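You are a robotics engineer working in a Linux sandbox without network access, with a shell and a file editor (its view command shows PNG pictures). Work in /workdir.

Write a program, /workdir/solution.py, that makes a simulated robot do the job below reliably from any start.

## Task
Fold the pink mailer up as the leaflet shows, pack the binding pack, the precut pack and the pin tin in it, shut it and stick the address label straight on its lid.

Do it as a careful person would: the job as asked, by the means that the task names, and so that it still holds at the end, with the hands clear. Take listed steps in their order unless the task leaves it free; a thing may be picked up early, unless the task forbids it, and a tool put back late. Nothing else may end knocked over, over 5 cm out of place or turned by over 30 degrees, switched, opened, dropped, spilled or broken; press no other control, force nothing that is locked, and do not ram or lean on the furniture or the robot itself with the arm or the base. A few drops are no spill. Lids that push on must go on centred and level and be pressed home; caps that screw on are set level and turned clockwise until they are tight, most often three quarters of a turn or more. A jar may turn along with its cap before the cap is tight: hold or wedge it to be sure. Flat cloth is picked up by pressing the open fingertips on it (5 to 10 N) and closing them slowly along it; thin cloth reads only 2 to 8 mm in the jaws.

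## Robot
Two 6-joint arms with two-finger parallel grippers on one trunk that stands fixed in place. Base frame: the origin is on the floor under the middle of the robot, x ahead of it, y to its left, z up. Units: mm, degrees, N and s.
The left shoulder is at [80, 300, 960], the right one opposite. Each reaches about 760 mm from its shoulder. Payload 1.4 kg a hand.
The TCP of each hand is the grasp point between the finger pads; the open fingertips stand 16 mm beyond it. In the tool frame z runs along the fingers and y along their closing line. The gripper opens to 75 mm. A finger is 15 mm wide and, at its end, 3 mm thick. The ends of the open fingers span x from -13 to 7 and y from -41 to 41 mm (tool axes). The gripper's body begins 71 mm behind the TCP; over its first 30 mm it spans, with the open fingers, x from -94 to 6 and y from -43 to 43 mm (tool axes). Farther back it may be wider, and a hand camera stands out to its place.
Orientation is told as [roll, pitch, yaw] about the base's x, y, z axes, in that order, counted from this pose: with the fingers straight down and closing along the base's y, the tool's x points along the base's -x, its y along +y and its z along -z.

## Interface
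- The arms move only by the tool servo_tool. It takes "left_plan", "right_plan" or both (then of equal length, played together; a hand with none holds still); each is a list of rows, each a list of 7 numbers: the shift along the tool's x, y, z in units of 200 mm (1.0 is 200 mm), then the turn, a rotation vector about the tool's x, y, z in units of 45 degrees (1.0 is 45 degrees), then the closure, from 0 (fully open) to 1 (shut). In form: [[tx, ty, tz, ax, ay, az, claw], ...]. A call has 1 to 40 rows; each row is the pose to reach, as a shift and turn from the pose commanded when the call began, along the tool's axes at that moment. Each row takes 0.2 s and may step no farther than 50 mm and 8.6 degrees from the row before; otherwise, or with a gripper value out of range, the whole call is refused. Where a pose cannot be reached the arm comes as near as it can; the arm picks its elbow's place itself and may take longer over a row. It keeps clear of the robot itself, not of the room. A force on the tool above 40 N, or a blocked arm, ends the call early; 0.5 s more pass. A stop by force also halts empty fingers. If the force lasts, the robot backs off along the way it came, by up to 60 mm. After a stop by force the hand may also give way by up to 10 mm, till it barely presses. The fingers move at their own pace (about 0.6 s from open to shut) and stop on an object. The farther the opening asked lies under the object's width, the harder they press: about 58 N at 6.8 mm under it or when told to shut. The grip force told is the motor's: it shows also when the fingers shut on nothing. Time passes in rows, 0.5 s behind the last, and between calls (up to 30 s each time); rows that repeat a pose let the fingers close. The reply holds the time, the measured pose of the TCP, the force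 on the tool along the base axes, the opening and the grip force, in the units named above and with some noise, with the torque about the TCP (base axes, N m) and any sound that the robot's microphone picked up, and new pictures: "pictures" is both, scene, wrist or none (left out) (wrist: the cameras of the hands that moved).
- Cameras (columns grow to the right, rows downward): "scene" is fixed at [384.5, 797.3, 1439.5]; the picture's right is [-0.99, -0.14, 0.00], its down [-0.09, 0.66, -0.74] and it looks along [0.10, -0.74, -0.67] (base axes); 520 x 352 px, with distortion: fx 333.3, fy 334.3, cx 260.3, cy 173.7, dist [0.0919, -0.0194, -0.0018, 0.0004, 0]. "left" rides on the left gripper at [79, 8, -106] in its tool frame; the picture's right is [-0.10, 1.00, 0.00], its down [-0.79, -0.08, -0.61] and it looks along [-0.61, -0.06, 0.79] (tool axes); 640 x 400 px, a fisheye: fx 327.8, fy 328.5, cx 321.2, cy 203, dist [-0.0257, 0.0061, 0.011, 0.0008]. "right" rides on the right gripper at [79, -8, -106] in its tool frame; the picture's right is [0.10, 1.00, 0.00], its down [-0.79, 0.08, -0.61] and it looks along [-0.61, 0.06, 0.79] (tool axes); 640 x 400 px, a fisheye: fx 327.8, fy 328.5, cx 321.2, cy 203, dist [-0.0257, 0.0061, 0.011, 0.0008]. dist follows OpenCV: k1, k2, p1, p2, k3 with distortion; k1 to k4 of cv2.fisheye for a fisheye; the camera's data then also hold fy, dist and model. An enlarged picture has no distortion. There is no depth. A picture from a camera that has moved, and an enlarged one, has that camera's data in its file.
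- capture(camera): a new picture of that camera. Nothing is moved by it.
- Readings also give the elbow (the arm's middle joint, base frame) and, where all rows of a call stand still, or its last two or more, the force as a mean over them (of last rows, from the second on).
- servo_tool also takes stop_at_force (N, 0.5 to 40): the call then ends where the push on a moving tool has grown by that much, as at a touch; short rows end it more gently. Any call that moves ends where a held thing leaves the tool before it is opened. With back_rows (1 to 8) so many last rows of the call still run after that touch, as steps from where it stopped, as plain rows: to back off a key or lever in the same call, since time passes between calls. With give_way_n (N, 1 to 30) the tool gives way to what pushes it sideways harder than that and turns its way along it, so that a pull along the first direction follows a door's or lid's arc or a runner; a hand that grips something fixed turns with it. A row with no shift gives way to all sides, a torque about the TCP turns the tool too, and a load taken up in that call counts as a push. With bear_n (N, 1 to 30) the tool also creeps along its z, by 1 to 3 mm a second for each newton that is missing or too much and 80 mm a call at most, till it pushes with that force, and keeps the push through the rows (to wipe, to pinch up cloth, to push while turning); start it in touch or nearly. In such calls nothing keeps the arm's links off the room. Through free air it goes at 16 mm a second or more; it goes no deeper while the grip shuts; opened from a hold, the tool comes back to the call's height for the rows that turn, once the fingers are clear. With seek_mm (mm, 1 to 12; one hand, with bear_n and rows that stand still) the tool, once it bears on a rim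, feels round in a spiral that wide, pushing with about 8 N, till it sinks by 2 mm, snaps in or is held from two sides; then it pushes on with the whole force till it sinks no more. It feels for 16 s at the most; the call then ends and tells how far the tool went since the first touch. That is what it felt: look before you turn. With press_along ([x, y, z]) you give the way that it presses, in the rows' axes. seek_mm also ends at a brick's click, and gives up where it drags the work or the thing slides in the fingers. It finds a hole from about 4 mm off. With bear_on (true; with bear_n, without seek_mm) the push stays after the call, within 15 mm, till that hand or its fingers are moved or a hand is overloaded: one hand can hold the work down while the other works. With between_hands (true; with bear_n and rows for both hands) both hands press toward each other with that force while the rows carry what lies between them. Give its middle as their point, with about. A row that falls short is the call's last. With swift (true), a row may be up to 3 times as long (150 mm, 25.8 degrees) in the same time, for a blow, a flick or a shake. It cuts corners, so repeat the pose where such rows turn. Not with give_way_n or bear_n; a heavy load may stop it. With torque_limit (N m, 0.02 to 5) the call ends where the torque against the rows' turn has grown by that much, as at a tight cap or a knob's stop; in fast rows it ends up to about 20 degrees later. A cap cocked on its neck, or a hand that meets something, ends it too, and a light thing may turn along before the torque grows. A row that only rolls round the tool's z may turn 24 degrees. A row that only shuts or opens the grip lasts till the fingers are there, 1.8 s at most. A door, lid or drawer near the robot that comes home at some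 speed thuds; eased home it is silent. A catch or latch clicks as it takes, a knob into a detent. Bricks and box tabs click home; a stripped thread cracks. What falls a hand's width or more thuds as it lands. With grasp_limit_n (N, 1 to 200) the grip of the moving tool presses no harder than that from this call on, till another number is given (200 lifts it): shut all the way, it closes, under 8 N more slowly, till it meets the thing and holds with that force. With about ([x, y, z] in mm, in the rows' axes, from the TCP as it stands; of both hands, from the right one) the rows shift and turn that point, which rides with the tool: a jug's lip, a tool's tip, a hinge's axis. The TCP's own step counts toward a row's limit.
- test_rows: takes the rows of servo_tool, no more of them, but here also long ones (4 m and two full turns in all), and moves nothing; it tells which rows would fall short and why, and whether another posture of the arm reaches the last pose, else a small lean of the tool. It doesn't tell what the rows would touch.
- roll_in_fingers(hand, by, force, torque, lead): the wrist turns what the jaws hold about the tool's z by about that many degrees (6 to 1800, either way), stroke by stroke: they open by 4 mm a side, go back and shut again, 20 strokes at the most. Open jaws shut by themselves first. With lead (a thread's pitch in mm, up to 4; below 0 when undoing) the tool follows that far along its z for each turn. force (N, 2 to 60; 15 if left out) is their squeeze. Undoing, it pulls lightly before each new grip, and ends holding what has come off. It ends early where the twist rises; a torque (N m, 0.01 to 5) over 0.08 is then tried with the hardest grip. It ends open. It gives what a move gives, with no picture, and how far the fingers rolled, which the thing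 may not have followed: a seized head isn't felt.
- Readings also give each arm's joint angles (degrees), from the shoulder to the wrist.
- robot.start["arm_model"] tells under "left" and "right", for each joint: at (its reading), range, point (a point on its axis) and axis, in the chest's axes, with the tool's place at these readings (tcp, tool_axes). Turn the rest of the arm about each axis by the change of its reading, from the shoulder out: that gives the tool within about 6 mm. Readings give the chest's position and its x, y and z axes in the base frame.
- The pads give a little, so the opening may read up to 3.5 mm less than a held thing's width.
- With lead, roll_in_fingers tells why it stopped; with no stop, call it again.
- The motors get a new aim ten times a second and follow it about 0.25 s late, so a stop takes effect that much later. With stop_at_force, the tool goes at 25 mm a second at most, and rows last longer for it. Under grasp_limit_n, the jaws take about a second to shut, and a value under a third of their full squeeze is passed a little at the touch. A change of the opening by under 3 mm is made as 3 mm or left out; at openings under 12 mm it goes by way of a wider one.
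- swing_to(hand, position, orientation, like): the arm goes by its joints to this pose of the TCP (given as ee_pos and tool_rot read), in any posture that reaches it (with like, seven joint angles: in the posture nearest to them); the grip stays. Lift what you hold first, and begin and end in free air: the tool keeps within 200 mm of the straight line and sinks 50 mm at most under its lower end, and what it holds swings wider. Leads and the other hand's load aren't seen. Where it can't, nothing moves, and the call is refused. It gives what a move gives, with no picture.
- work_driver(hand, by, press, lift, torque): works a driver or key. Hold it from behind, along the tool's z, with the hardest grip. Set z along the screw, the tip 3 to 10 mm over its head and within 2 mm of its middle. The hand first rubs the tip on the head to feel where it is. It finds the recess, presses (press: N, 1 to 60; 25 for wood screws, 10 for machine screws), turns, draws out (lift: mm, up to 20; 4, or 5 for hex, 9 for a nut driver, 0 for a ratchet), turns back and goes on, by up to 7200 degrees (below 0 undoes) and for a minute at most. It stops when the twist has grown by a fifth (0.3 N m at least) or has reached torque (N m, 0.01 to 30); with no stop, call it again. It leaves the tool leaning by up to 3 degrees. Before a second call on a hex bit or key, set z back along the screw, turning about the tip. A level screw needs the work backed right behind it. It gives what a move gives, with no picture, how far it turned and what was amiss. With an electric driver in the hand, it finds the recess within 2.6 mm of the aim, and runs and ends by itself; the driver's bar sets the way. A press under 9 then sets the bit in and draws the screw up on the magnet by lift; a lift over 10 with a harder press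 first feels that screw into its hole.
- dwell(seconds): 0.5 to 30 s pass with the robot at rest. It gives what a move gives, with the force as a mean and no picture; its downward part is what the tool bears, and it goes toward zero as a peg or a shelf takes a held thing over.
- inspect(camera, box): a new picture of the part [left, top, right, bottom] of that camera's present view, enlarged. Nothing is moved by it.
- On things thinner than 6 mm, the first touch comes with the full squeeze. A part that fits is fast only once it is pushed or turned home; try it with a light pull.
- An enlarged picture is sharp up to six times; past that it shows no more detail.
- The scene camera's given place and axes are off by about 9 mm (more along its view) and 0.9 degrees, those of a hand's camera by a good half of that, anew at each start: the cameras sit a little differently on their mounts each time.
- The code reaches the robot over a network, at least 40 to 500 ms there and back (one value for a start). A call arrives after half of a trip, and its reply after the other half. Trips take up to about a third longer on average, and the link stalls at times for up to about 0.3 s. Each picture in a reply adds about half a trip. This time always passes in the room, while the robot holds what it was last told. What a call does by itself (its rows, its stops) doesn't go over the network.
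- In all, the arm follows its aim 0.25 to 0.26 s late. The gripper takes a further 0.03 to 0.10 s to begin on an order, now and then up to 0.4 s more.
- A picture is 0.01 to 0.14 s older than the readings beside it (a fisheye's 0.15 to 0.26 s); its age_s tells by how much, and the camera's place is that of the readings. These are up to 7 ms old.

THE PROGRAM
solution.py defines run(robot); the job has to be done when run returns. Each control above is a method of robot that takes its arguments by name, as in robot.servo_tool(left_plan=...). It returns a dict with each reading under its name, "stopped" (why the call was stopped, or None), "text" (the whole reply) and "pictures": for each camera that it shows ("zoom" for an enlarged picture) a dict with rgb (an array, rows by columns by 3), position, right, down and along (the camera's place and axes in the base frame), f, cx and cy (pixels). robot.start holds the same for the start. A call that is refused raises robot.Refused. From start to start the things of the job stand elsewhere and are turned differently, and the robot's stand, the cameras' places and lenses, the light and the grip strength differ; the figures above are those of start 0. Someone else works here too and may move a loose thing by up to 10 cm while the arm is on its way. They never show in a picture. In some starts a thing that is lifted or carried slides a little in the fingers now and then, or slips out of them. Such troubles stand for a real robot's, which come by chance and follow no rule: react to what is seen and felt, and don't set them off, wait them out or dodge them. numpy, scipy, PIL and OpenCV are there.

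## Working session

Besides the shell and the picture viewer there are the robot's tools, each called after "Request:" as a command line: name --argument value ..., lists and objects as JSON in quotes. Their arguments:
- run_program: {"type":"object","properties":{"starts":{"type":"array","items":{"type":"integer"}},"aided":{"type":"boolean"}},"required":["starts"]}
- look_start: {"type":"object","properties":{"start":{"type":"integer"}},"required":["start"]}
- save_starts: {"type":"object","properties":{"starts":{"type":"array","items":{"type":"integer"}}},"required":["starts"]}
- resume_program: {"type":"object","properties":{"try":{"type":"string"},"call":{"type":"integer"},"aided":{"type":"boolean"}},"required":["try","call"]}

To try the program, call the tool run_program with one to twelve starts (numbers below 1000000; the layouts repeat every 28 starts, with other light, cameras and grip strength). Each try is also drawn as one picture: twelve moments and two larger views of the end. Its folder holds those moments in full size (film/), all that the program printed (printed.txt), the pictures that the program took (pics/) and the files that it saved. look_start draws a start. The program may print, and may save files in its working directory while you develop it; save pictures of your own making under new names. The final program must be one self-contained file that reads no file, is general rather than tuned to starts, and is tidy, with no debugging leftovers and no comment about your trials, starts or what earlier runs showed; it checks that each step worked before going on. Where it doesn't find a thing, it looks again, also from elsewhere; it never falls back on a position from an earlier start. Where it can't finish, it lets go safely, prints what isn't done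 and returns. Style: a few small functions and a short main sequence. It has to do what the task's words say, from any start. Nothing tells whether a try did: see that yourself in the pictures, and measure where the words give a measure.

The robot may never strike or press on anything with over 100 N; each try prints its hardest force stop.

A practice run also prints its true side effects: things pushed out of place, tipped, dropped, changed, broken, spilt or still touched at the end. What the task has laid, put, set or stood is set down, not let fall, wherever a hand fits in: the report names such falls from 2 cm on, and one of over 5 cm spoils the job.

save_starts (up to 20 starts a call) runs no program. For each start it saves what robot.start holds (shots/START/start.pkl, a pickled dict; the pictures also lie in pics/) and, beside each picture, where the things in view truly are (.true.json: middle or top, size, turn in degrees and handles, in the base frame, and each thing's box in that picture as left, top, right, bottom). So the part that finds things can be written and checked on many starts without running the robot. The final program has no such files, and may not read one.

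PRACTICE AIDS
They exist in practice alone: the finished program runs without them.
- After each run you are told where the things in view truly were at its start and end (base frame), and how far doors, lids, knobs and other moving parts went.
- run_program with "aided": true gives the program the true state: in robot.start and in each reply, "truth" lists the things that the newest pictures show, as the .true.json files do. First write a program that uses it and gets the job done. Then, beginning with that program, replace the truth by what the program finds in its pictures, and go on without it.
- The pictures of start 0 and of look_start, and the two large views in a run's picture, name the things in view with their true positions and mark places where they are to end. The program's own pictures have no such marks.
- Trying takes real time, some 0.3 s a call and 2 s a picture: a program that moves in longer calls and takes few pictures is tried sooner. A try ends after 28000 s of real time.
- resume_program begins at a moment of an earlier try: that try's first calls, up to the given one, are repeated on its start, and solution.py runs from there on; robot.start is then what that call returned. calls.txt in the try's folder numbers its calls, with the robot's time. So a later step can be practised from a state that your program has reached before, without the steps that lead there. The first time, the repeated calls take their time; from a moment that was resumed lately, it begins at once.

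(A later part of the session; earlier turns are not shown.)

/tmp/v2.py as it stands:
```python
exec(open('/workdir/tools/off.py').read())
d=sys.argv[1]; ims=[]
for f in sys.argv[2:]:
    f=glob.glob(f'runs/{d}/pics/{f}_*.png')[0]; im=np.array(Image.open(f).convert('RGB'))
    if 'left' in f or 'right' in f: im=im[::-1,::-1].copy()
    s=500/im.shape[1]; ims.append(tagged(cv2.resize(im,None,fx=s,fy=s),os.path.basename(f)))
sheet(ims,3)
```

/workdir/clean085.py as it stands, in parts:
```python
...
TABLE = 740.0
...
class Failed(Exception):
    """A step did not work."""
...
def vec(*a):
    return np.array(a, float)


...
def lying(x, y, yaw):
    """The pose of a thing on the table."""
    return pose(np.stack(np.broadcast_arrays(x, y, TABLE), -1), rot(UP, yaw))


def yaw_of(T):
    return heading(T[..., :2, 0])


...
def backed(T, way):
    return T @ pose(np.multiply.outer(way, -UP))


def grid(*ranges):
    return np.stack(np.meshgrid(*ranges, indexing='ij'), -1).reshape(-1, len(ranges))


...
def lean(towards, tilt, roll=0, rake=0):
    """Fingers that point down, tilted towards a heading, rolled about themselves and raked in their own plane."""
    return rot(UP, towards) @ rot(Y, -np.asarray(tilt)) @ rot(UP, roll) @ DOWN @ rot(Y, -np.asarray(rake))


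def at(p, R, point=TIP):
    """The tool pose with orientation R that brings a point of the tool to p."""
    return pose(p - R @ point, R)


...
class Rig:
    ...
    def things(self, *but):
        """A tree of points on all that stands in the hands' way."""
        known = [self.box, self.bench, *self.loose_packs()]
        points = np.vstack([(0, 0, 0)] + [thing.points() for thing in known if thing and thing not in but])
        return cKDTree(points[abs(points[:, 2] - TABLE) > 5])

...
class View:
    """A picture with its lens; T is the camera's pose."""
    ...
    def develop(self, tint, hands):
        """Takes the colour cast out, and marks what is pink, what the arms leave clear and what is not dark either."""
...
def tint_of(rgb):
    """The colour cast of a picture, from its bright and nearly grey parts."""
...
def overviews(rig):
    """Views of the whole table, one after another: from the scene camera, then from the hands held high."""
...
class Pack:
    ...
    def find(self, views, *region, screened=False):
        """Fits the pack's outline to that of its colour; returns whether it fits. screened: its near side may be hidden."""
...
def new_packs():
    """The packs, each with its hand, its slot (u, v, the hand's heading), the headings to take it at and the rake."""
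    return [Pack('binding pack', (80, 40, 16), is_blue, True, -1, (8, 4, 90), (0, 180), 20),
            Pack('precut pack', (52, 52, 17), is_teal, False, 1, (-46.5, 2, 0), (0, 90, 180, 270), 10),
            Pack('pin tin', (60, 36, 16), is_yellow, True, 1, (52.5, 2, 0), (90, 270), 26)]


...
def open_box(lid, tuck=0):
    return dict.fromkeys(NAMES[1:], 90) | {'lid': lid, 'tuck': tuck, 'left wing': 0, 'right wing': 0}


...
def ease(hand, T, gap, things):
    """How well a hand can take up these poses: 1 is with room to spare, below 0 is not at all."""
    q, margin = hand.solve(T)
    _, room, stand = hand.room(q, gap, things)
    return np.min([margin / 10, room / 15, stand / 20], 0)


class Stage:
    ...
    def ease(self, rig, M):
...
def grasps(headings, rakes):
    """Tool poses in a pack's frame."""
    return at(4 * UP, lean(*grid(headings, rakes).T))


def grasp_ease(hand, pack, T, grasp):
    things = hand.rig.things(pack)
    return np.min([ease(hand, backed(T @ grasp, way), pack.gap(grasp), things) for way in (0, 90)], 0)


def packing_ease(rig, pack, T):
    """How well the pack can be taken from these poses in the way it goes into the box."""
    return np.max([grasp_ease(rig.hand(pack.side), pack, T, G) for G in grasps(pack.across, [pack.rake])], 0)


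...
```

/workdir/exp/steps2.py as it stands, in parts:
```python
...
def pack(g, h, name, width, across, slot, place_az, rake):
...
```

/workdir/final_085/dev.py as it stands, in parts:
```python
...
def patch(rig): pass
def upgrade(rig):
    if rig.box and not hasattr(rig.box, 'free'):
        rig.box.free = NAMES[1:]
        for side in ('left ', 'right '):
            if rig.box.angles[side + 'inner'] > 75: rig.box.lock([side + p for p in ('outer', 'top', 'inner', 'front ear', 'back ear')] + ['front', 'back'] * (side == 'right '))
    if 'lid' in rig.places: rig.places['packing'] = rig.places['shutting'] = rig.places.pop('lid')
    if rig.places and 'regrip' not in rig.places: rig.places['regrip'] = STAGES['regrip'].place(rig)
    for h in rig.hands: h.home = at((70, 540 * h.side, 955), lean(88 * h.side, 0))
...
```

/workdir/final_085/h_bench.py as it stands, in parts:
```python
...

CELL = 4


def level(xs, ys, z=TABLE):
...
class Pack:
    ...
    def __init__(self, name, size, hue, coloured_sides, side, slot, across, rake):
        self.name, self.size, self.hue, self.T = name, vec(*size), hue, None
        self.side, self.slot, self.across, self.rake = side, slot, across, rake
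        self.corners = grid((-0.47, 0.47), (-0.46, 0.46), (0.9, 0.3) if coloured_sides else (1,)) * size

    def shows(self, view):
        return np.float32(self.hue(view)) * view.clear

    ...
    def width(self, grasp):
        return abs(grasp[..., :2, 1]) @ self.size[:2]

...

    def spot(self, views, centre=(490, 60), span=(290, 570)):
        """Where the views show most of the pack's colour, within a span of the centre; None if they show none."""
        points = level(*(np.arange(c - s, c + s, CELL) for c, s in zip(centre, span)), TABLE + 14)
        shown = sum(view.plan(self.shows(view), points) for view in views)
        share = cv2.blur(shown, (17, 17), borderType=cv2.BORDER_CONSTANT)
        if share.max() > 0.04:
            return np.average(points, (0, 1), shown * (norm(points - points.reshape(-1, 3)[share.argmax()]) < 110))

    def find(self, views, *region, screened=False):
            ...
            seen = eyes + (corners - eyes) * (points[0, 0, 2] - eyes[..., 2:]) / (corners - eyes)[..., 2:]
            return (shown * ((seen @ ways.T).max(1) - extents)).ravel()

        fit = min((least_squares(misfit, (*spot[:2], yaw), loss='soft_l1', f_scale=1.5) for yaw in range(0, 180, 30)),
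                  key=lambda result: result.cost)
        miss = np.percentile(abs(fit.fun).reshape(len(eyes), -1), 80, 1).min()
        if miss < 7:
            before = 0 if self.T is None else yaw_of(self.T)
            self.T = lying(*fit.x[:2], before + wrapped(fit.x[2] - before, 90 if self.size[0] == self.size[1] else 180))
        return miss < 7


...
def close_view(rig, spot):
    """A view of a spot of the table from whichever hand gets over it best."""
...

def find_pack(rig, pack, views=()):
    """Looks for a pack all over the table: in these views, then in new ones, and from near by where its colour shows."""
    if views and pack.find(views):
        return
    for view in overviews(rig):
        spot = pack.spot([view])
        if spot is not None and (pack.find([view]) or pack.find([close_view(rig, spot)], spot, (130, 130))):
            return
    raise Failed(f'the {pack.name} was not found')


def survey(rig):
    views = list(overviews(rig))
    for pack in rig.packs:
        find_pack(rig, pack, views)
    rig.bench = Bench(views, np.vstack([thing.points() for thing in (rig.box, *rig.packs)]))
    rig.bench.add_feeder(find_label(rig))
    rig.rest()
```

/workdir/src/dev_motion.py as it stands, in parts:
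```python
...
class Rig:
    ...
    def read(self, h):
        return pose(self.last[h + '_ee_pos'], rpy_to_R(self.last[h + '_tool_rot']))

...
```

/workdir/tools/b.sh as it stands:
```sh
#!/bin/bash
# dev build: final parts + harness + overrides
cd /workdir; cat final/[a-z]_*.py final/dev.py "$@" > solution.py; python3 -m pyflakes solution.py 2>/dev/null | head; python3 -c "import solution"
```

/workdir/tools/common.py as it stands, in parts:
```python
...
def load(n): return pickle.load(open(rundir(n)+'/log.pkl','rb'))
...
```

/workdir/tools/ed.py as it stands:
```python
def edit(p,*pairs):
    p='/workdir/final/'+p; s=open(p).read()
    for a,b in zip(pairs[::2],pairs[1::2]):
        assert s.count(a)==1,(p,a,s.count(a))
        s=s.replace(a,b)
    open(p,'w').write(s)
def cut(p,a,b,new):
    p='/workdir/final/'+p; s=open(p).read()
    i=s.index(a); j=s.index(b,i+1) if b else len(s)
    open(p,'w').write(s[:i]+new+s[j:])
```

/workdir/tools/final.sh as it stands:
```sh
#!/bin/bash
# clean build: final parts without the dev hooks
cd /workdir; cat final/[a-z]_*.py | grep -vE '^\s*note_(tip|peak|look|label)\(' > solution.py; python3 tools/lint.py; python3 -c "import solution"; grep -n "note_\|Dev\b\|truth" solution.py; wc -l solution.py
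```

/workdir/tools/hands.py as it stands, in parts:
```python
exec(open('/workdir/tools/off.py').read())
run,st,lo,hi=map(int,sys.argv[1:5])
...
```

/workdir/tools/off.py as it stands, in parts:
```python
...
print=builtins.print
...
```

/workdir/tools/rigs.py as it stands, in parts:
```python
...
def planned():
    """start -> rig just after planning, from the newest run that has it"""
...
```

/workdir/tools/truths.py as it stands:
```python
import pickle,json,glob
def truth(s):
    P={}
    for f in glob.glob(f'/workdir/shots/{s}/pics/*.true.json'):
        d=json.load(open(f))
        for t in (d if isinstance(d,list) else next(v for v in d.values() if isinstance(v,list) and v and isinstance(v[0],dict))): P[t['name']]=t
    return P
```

View /workdir/view/a.png

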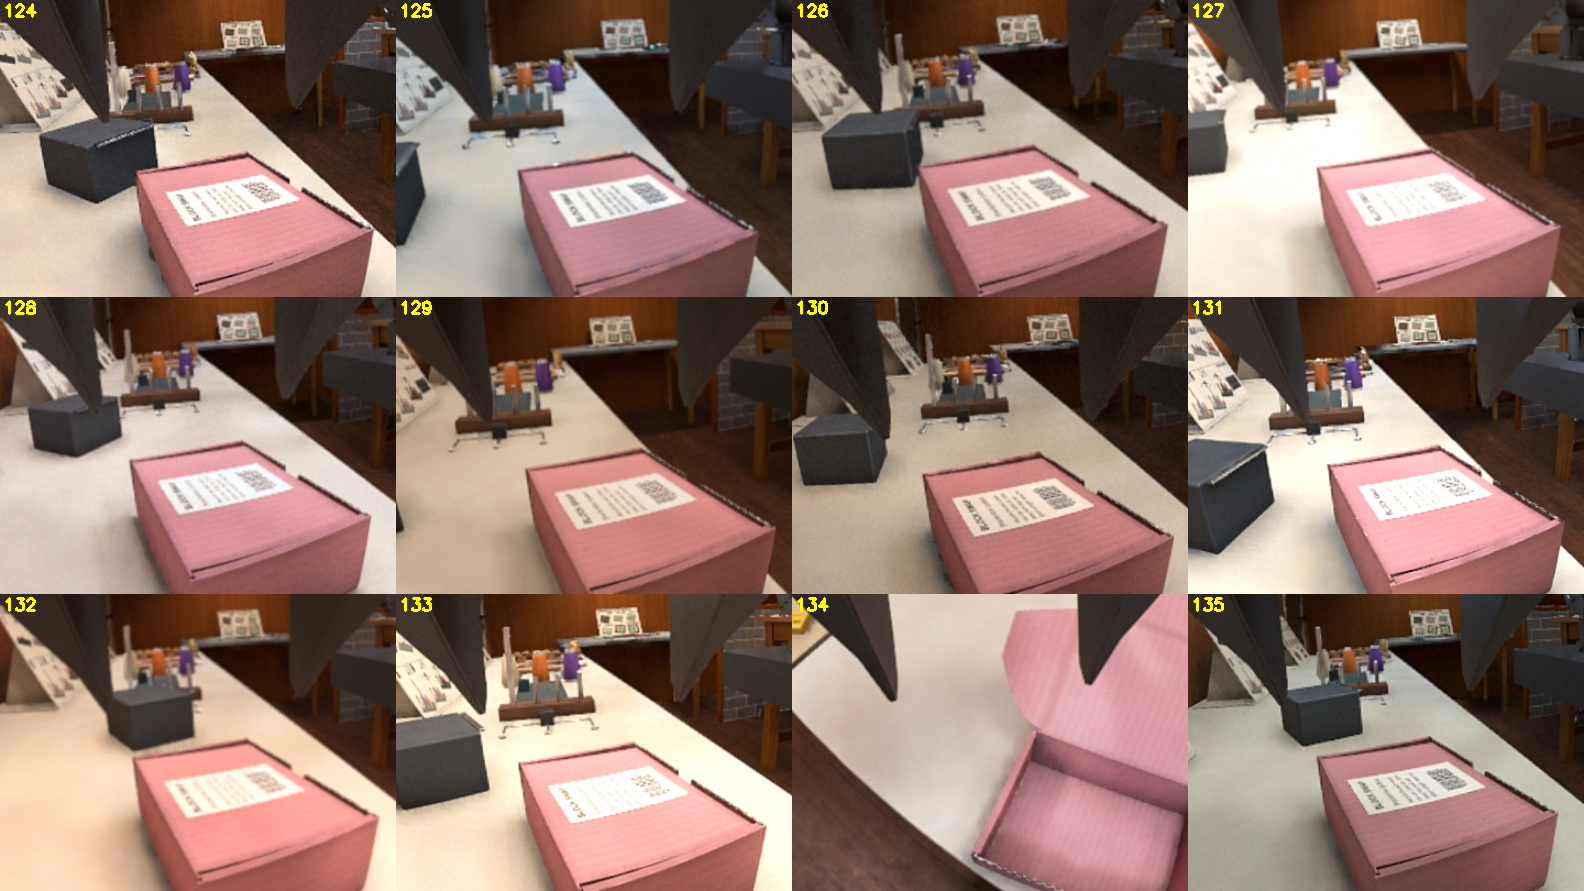

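View /workdir/view/b.png

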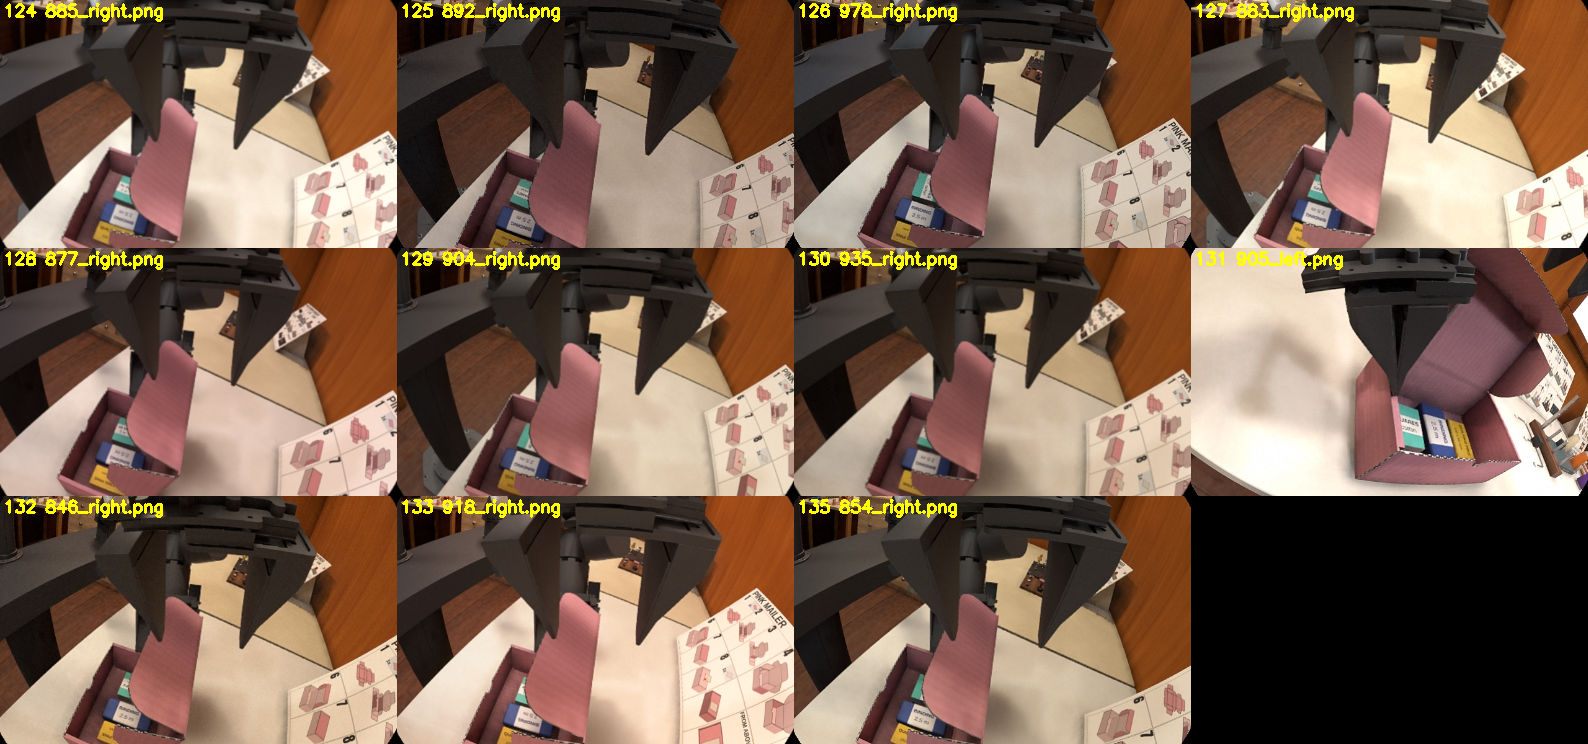

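```bash
cd /workdir && ls runs/085_start134/pics | grep png | sort -n | tr '\n' ' ' | tail -c 1500; echo; grep -n "def overviews" -A22 final/g_calibrate.py; grep -n "def glances" -A16 final/g_calibrate.py; sed -n 630,660p runs/085_start134/calls.txt
```

```text
t.png 070_left.png 078_right.png 083_right.png 087_right.png 092_right.png 098_right.png 103_right.png 107_right.png 112_right.png 117_right.png 121_right.png 126_right.png 132_right.png 136_zoom.png 137_scene.png 141_left.png 146_left.png 152_left.png 159_right.png 163_right.png 169_right.png 172_scene.png 176_right.png 184_right.png 202_right.png 209_left.png 229_left.png 233_left.png 251_left.png 252_zoom.png 253_zoom.png 279_zoom.png 280_scene.png 282_left.png 284_right.png 304_zoom.png 318_zoom.png 327_zoom.png 329_left.png 331_right.png 341_zoom.png 343_right.png 354_zoom.png 356_left.png 358_right.png 386_zoom.png 388_left.png 390_right.png 395_zoom.png 397_right.png 411_zoom.png 413_right.png 421_zoom.png 472_zoom.png 475_left.png 478_zoom.png 480_left.png 498_zoom.png 500_left.png 521_zoom.png 523_left.png 554_zoom.png 557_left.png 560_zoom.png 562_left.png 574_zoom.png 576_right.png 594_zoom.png 596_right.png 617_zoom.png 619_right.png 651_zoom.png 653_right.png 654_zoom.png 666_right.png 681_zoom.png 682_zoom.png 685_zoom.png 687_right.png 689_right.png 693_scene.png 697_left.png 701_left.png 706_left.png 712_right.png 716_right.png 721_right.png 733_zoom.png 734_zoom.png 737_zoom.png 739_right.png 741_right.png 744_scene.png 748_left.png 752_left.png 757_left.png 763_right.png 767_right.png 772_right.png 782_zoom.png 783_zoom.png 786_zoom.png 788_right.png 790_right.png 793_scene.png 797_left.png 801_left.png 806_left.png 812_right.png 816_right.png 821_right.png 
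80:def overviews(rig):
81-    """Views of the whole table, one after another: from the scene camera, then from the hands held high."""
82-    rig.rest()
83-    yield scene_view(rig)
84-    for hand in rig.hands:
85-        for x, y, towards in ((330, 300, 0), (330, 330, -80), (350, 90, 40)):
86-            hand.other.rest()
87-            hand.travel(at((x, y * hand.side, 955), lean(towards * hand.side, 0)), 75)
88-            yield hand_view(hand)
89-        hand.rest()
90-
91-
92-def find_mailer(rig, angles, agreement):
93-    """Looks for the mailer all over the table; returns its pose."""
94-    for view in overviews(rig):
95-        seen = max((mailer_in(view, angles, lying(440, 40, yaw), 280, 20) for yaw in range(0, 360, 45)),
96-                   key=lambda e: e.seen * e.agreement ** 2)
97-        if seen.seen > 160 * agreement and seen.agreement > agreement:
98-            heart = apply(seen.M, HEART)
99-            heart += (heart - view.T[:3, 3]) * (heart[2] - TABLE) / (view.T[2, 3] - heart[2])
100-            return lying(*heart[:2], yaw_of(seen.M)) @ pose(-HEART)
101-    raise Failed('the mailer was not found')
102-
72:def glances(hand, count):
73-    """Views of the mailer from a free hand, one after another; then the hand goes to its rest."""
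74-    for T in viewpoints(hand, count):
75-        hand.travel(T, 75)
76-        yield hand_view(hand)
77-    hand.rest()
78-
79-
80-def overviews(rig):
81-    """Views of the whole table, one after another: from the scene camera, then from the hands held high."""
82-    rig.rest()
83-    yield scene_view(rig)
84-    for hand in rig.hands:
85-        for x, y, towards in ((330, 300, 0), (330, 330, -80), (350, 90, 40)):
86-            hand.other.rest()
87-            hand.travel(at((x, y * hand.side, 955), lean(towards * hand.side, 0)), 75)
88-            yield hand_view(hand)
630 1227.7 s swing_to
631 1228.0 s inspect
632 1229.3 s servo_tool
633 1229.5 s capture
634 1230.9 s servo_tool
635 1231.0 s capture
636 1239.3 s servo_tool
637 1240.2 s swing_to
638 1240.3 s capture
639 1246.0 s servo_tool
640 1246.9 s swing_to
641 1248.1 s servo_tool
642 1248.2 s capture
643 1253.6 s servo_tool
644 1254.4 s swing_to
645 1255.7 s servo_tool
646 1255.8 s capture
647 1264.6 s servo_tool
648 1265.6 s servo_tool
649 1266.4 s swing_to
650 1267.7 s servo_tool
651 1267.8 s capture
652 1275.3 s servo_tool
653 1276.2 s swing_to
654 1281.8 s servo_tool
655 1282.7 s swing_to
656 1283.9 s servo_tool
657 1284.1 s capture
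658 1289.4 s servo_tool
659 1290.2 s swing_to
660 1291.5 s servo_tool
```

```bash
cd /workdir && python3 /tmp/v2.py 085_start134 184 202 666 693 712 716
```

```text
(no output)
```

View /workdir/view/a.png

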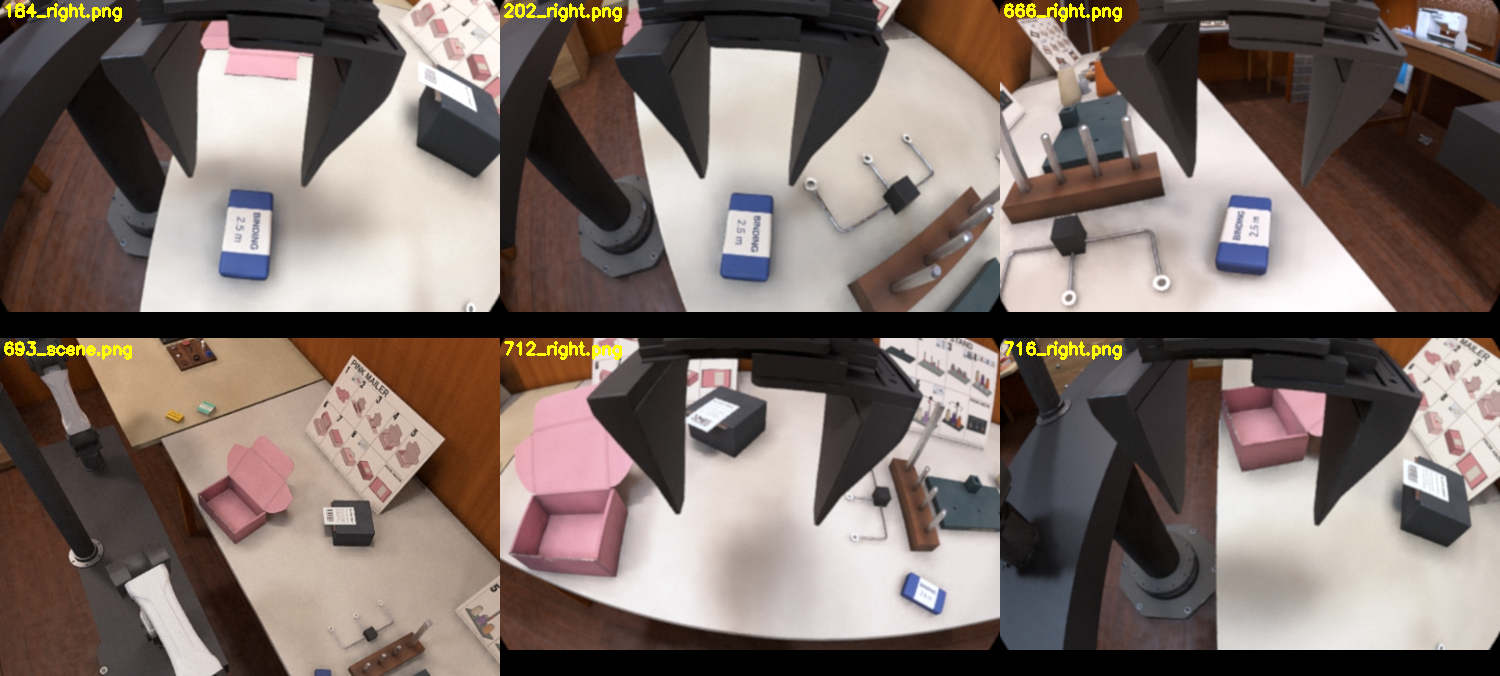

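```bash
cd /workdir && cat > /tmp/a3.py <<'E'
exec(open('/workdir/tools/off.py').read())
d=sys.argv[1]; k=int(sys.argv[2])
for n in sys.argv[3:]:
    f=glob.glob(f'runs/{d}/pics/{n}_*.png')[0]; p=json.load(open(f[:-4]+'.json')); p['rgb']=np.array(Image.open(f).convert('RGB'))
    v=View(p).develop(tint_of(p['rgb']),[]); pack=new_packs()[k]
    ok=pack.find([v],(490,0),(290,700)); print(n,ok,*([pack.T[:2,3],yaw_of(pack.T)] if ok else []),'eye',v.T[:3,3])
E
python3 /tmp/a3.py 085_start134 0 159 184 202 666 693 712 763; sed -n 612,630p runs/085_start134/calls.txt
```

```text
159 True [ 399.05 -349.62] 86.05602079821489 eye [ 255.8 -300.  1074.8]
184 True [ 393.02 -351.46] 85.83343719251627 eye [ 382.2 -427.9  962.5]
202 True [ 379.59 -481.84] 61.58440197258563 eye [ 337.3 -545.   967.8]
666 True [ 383.16 -481.16] 61.34425078481461 eye [ 434.6 -343.4  920.5]
693 False eye [  60.7 -734.1 1910.3]
712 True [ 363.07 -559.77] 57.87621845644654 eye [ 255.2 -299.1 1074.2]
763 True [ 363.54 -559.24] 58.35260503900628 eye [ 256.8 -299.8 1074.3]
612 1192.5 s capture
613 1193.7 s servo_tool
614 1194.7 s servo_tool
615 1196.0 s servo_tool
616 1197.2 s servo_tool
617 1198.2 s servo_tool
618 1203.7 s servo_tool
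619 1205.3 s servo_tool
620 1206.4 s servo_tool
621 1207.2 s swing_to
622 1208.8 s servo_tool
623 1210.3 s servo_tool
624 1211.1 s swing_to
625 1217.2 s servo_tool
626 1218.0 s swing_to
627 1218.2 s inspect
628 1218.4 s inspect
629 1226.8 s servo_tool
630 1227.7 s swing_to
```

```bash
cd /workdir && cat > /tmp/e3.py <<'E'
exec(open('tools/ed.py').read())
edit('h_bench.py',
'''CELL = 4
''','''CELL = 4
WORKPLACE = (490, 60), (290, 570)  # its centre, and its span to either side
''',
'''        self.name, self.size, self.hue, self.T = name, vec(*size), hue, None
''','''        self.name, self.size, self.hue = name, vec(*size), hue
        self.T = self.last_place = None
''',
'def spot(self, views, centre=(490, 60), span=(290, 570)):','def spot(self, views, centre, span):',
'''else 180))
''','''else 180))
            self.last_place = self.T[:3, 3]
''',
'''        find_pack(rig, pack, views)
''','''        if not pack.find(views, *WORKPLACE):
            find_pack(rig, pack)
''')
cut('h_bench.py','def find_pack(','def survey(','''def find_pack(rig, pack):
    """Looks for a pack about where it was last seen and all over the table, and from near by where its colour shows."""
    views, regions = overviews(rig), [WORKPLACE]
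    if pack.last_place is not None:
        views = itertools.chain([close_view(rig, pack.last_place)], views)
        regions.insert(0, (pack.last_place, (160, 160)))
    for view in views:
        for region in regions:
            spot = pack.spot([view], *region)
            if spot is not None and (pack.find([view], *region) or pack.find([close_view(rig, spot)], spot, (130, 130))):
                return
    raise Failed(f'the {pack.name} was not found')


''')
edit('z_main.py','tries=4','tries=6')
E
python3 /tmp/e3.py; grep -n "find_pack\|\.find(" final/[a-z]_*.py; tools/b.sh exp/f30.py; cat > /tmp/a4.py <<'E'
exec(open('/workdir/tools/rigs.py').read())
R=planned()
# how well can a pack be looked at and taken where it may be moved to
for st in (22,50,4,9):
    rig=R[st]; print(st,'edge',rig.bench.edge[0].round(),'end',rig.bench.end)
    rig.box.M=rig.places['packing']; rig.box.angles=open_box(-40)
    for p in rig.packs: p.T=None
    for k,(x,y) in [(0,(357,-558)),(0,(340,-640)),(0,(700,-380)),(1,(680,560)),(1,(480,720)),(2,(660,640)),(2,(300,650))]:
        pack=rig.packs[k]; pack.T=lying(x,y,58)
        poses=backed(at(vec(x,y,TABLE), lean(*grid(range(0, 360, 30), (0, 15, 30)).T)), 140)
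        cv=max(ease(h,poses,75,rig.things()).max() for h in rig.hands)
        anyg=max(grasp_ease(h,pack,pack.T,g) for h in rig.hands for g in grasps(range(0,360,90),(0,15,30,45)) if pack.width(g)<62)
        print('  ',pack.name,x,y,'view %.1f pack %.1f any %.1f'%(cv,packing_ease(rig,pack,pack.T),anyg)); pack.T=None
E
python3 /tmp/a4.py
```

```text
final/h_bench.py:166:def find_pack(rig, pack):
final/h_bench.py:175:            if spot is not None and (pack.find([view], *region) or pack.find([close_view(rig, spot)], spot, (130, 130))):
final/h_bench.py:183:        if not pack.find(views, *WORKPLACE):
final/h_bench.py:184:            find_pack(rig, pack)
final/k_packs.py:38:    if not pack.find([hand_view(hand)], expected[:2, 3], (150, 150)):
final/k_packs.py:39:        find_pack(hand.rig, pack)
final/k_packs.py:63:    if not pack.find([hand_view(hand)], T[:2, 3], (80, 80)):
final/k_packs.py:64:        find_pack(hand.rig, pack)
final/k_packs.py:78:        find_pack(rig, pack)
final/m_lid.py:20:    return pack.find([hand_view(hand)], hand.rig.box.M[:2, 3], (90, 90), screened=True)
final/m_lid.py:51:        find_pack(rig, pack)
22 edge 298.0 end 414
   binding pack 357 -558 view 4.8 pack 1.1 any 1.1
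   binding pack 340 -640 view 4.4 pack 0.9 any 2.7
   binding pack 700 -380 view 1.1 pack -5.0 any -3.0
   pin tin 680 560 view -0.3 pack -5.1 any -1.0
   pin tin 480 720 view 3.2 pack -3.1 any 4.2
   precut pack 660 640 view -1.0 pack -8.0 any -1.3
   precut pack 300 650 view 5.2 pack 2.5 any 2.2
50 edge 298.0 end 412
   binding pack 357 -558 view 4.7 pack 1.2 any 1.1
   binding pack 340 -640 view 4.4 pack 1.1 any 2.7
   binding pack 700 -380 view 1.0 pack -5.0 any -3.0
   pin tin 680 560 view -0.3 pack -5.1 any -1.0
   pin tin 480 720 view 3.2 pack -3.1 any 4.2
   precut pack 660 640 view -1.0 pack -8.0 any -1.3
   precut pack 300 650 view 5.2 pack 2.5 any 2.2
4 edge 304.0 end 320
   binding pack 357 -558 view 4.8 pack 2.8 any 3.1
   binding pack 340 -640 view 5.2 pack 2.6 any 3.0
   binding pack 700 -380 view 1.0 pack -5.0 any -3.0
   pin tin 680 560 view -0.3 pack -5.1 any -1.0
   pin tin 480 720 view 3.2 pack -3.1 any 1.5
   precut pack 660 640 view -1.0 pack -8.0 any -1.4
   precut pack 300 650 view 5.3 pack 2.7 any 2.5
9 edge 185.0 end 470
   binding pack 357 -558 view 4.1 pack -0.9 any -0.3
   binding pack 340 -640 view 4.1 pack 0.6 any 2.4
   binding pack 700 -380 view 1.0 pack -5.0 any -3.0
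   pin tin 680 560 view -0.3 pack -5.1 any -1.0
   pin tin 480 720 view 3.2 pack -3.1 any 4.2
   precut pack 660 640 view -1.0 pack -8.0 any -1.3
   precut pack 300 650 view 5.7 pack 3.2 any 2.9
```

```bash
cd /workdir && python3 - <<'E'
s=open('final/dev.py').read()
s=s.replace("def upgrade(rig):\n","def upgrade(rig):\n    for p in rig.packs:\n        if not hasattr(p, 'last_place'): p.last_place = None if p.T is None else p.T[:3, 3]\n")
open('final/dev.py','w').write(s)
E
tools/final.sh && cp solution.py clean086.py && cp -r final final_086
```

```text
longest line 132
2358 solution.py
```

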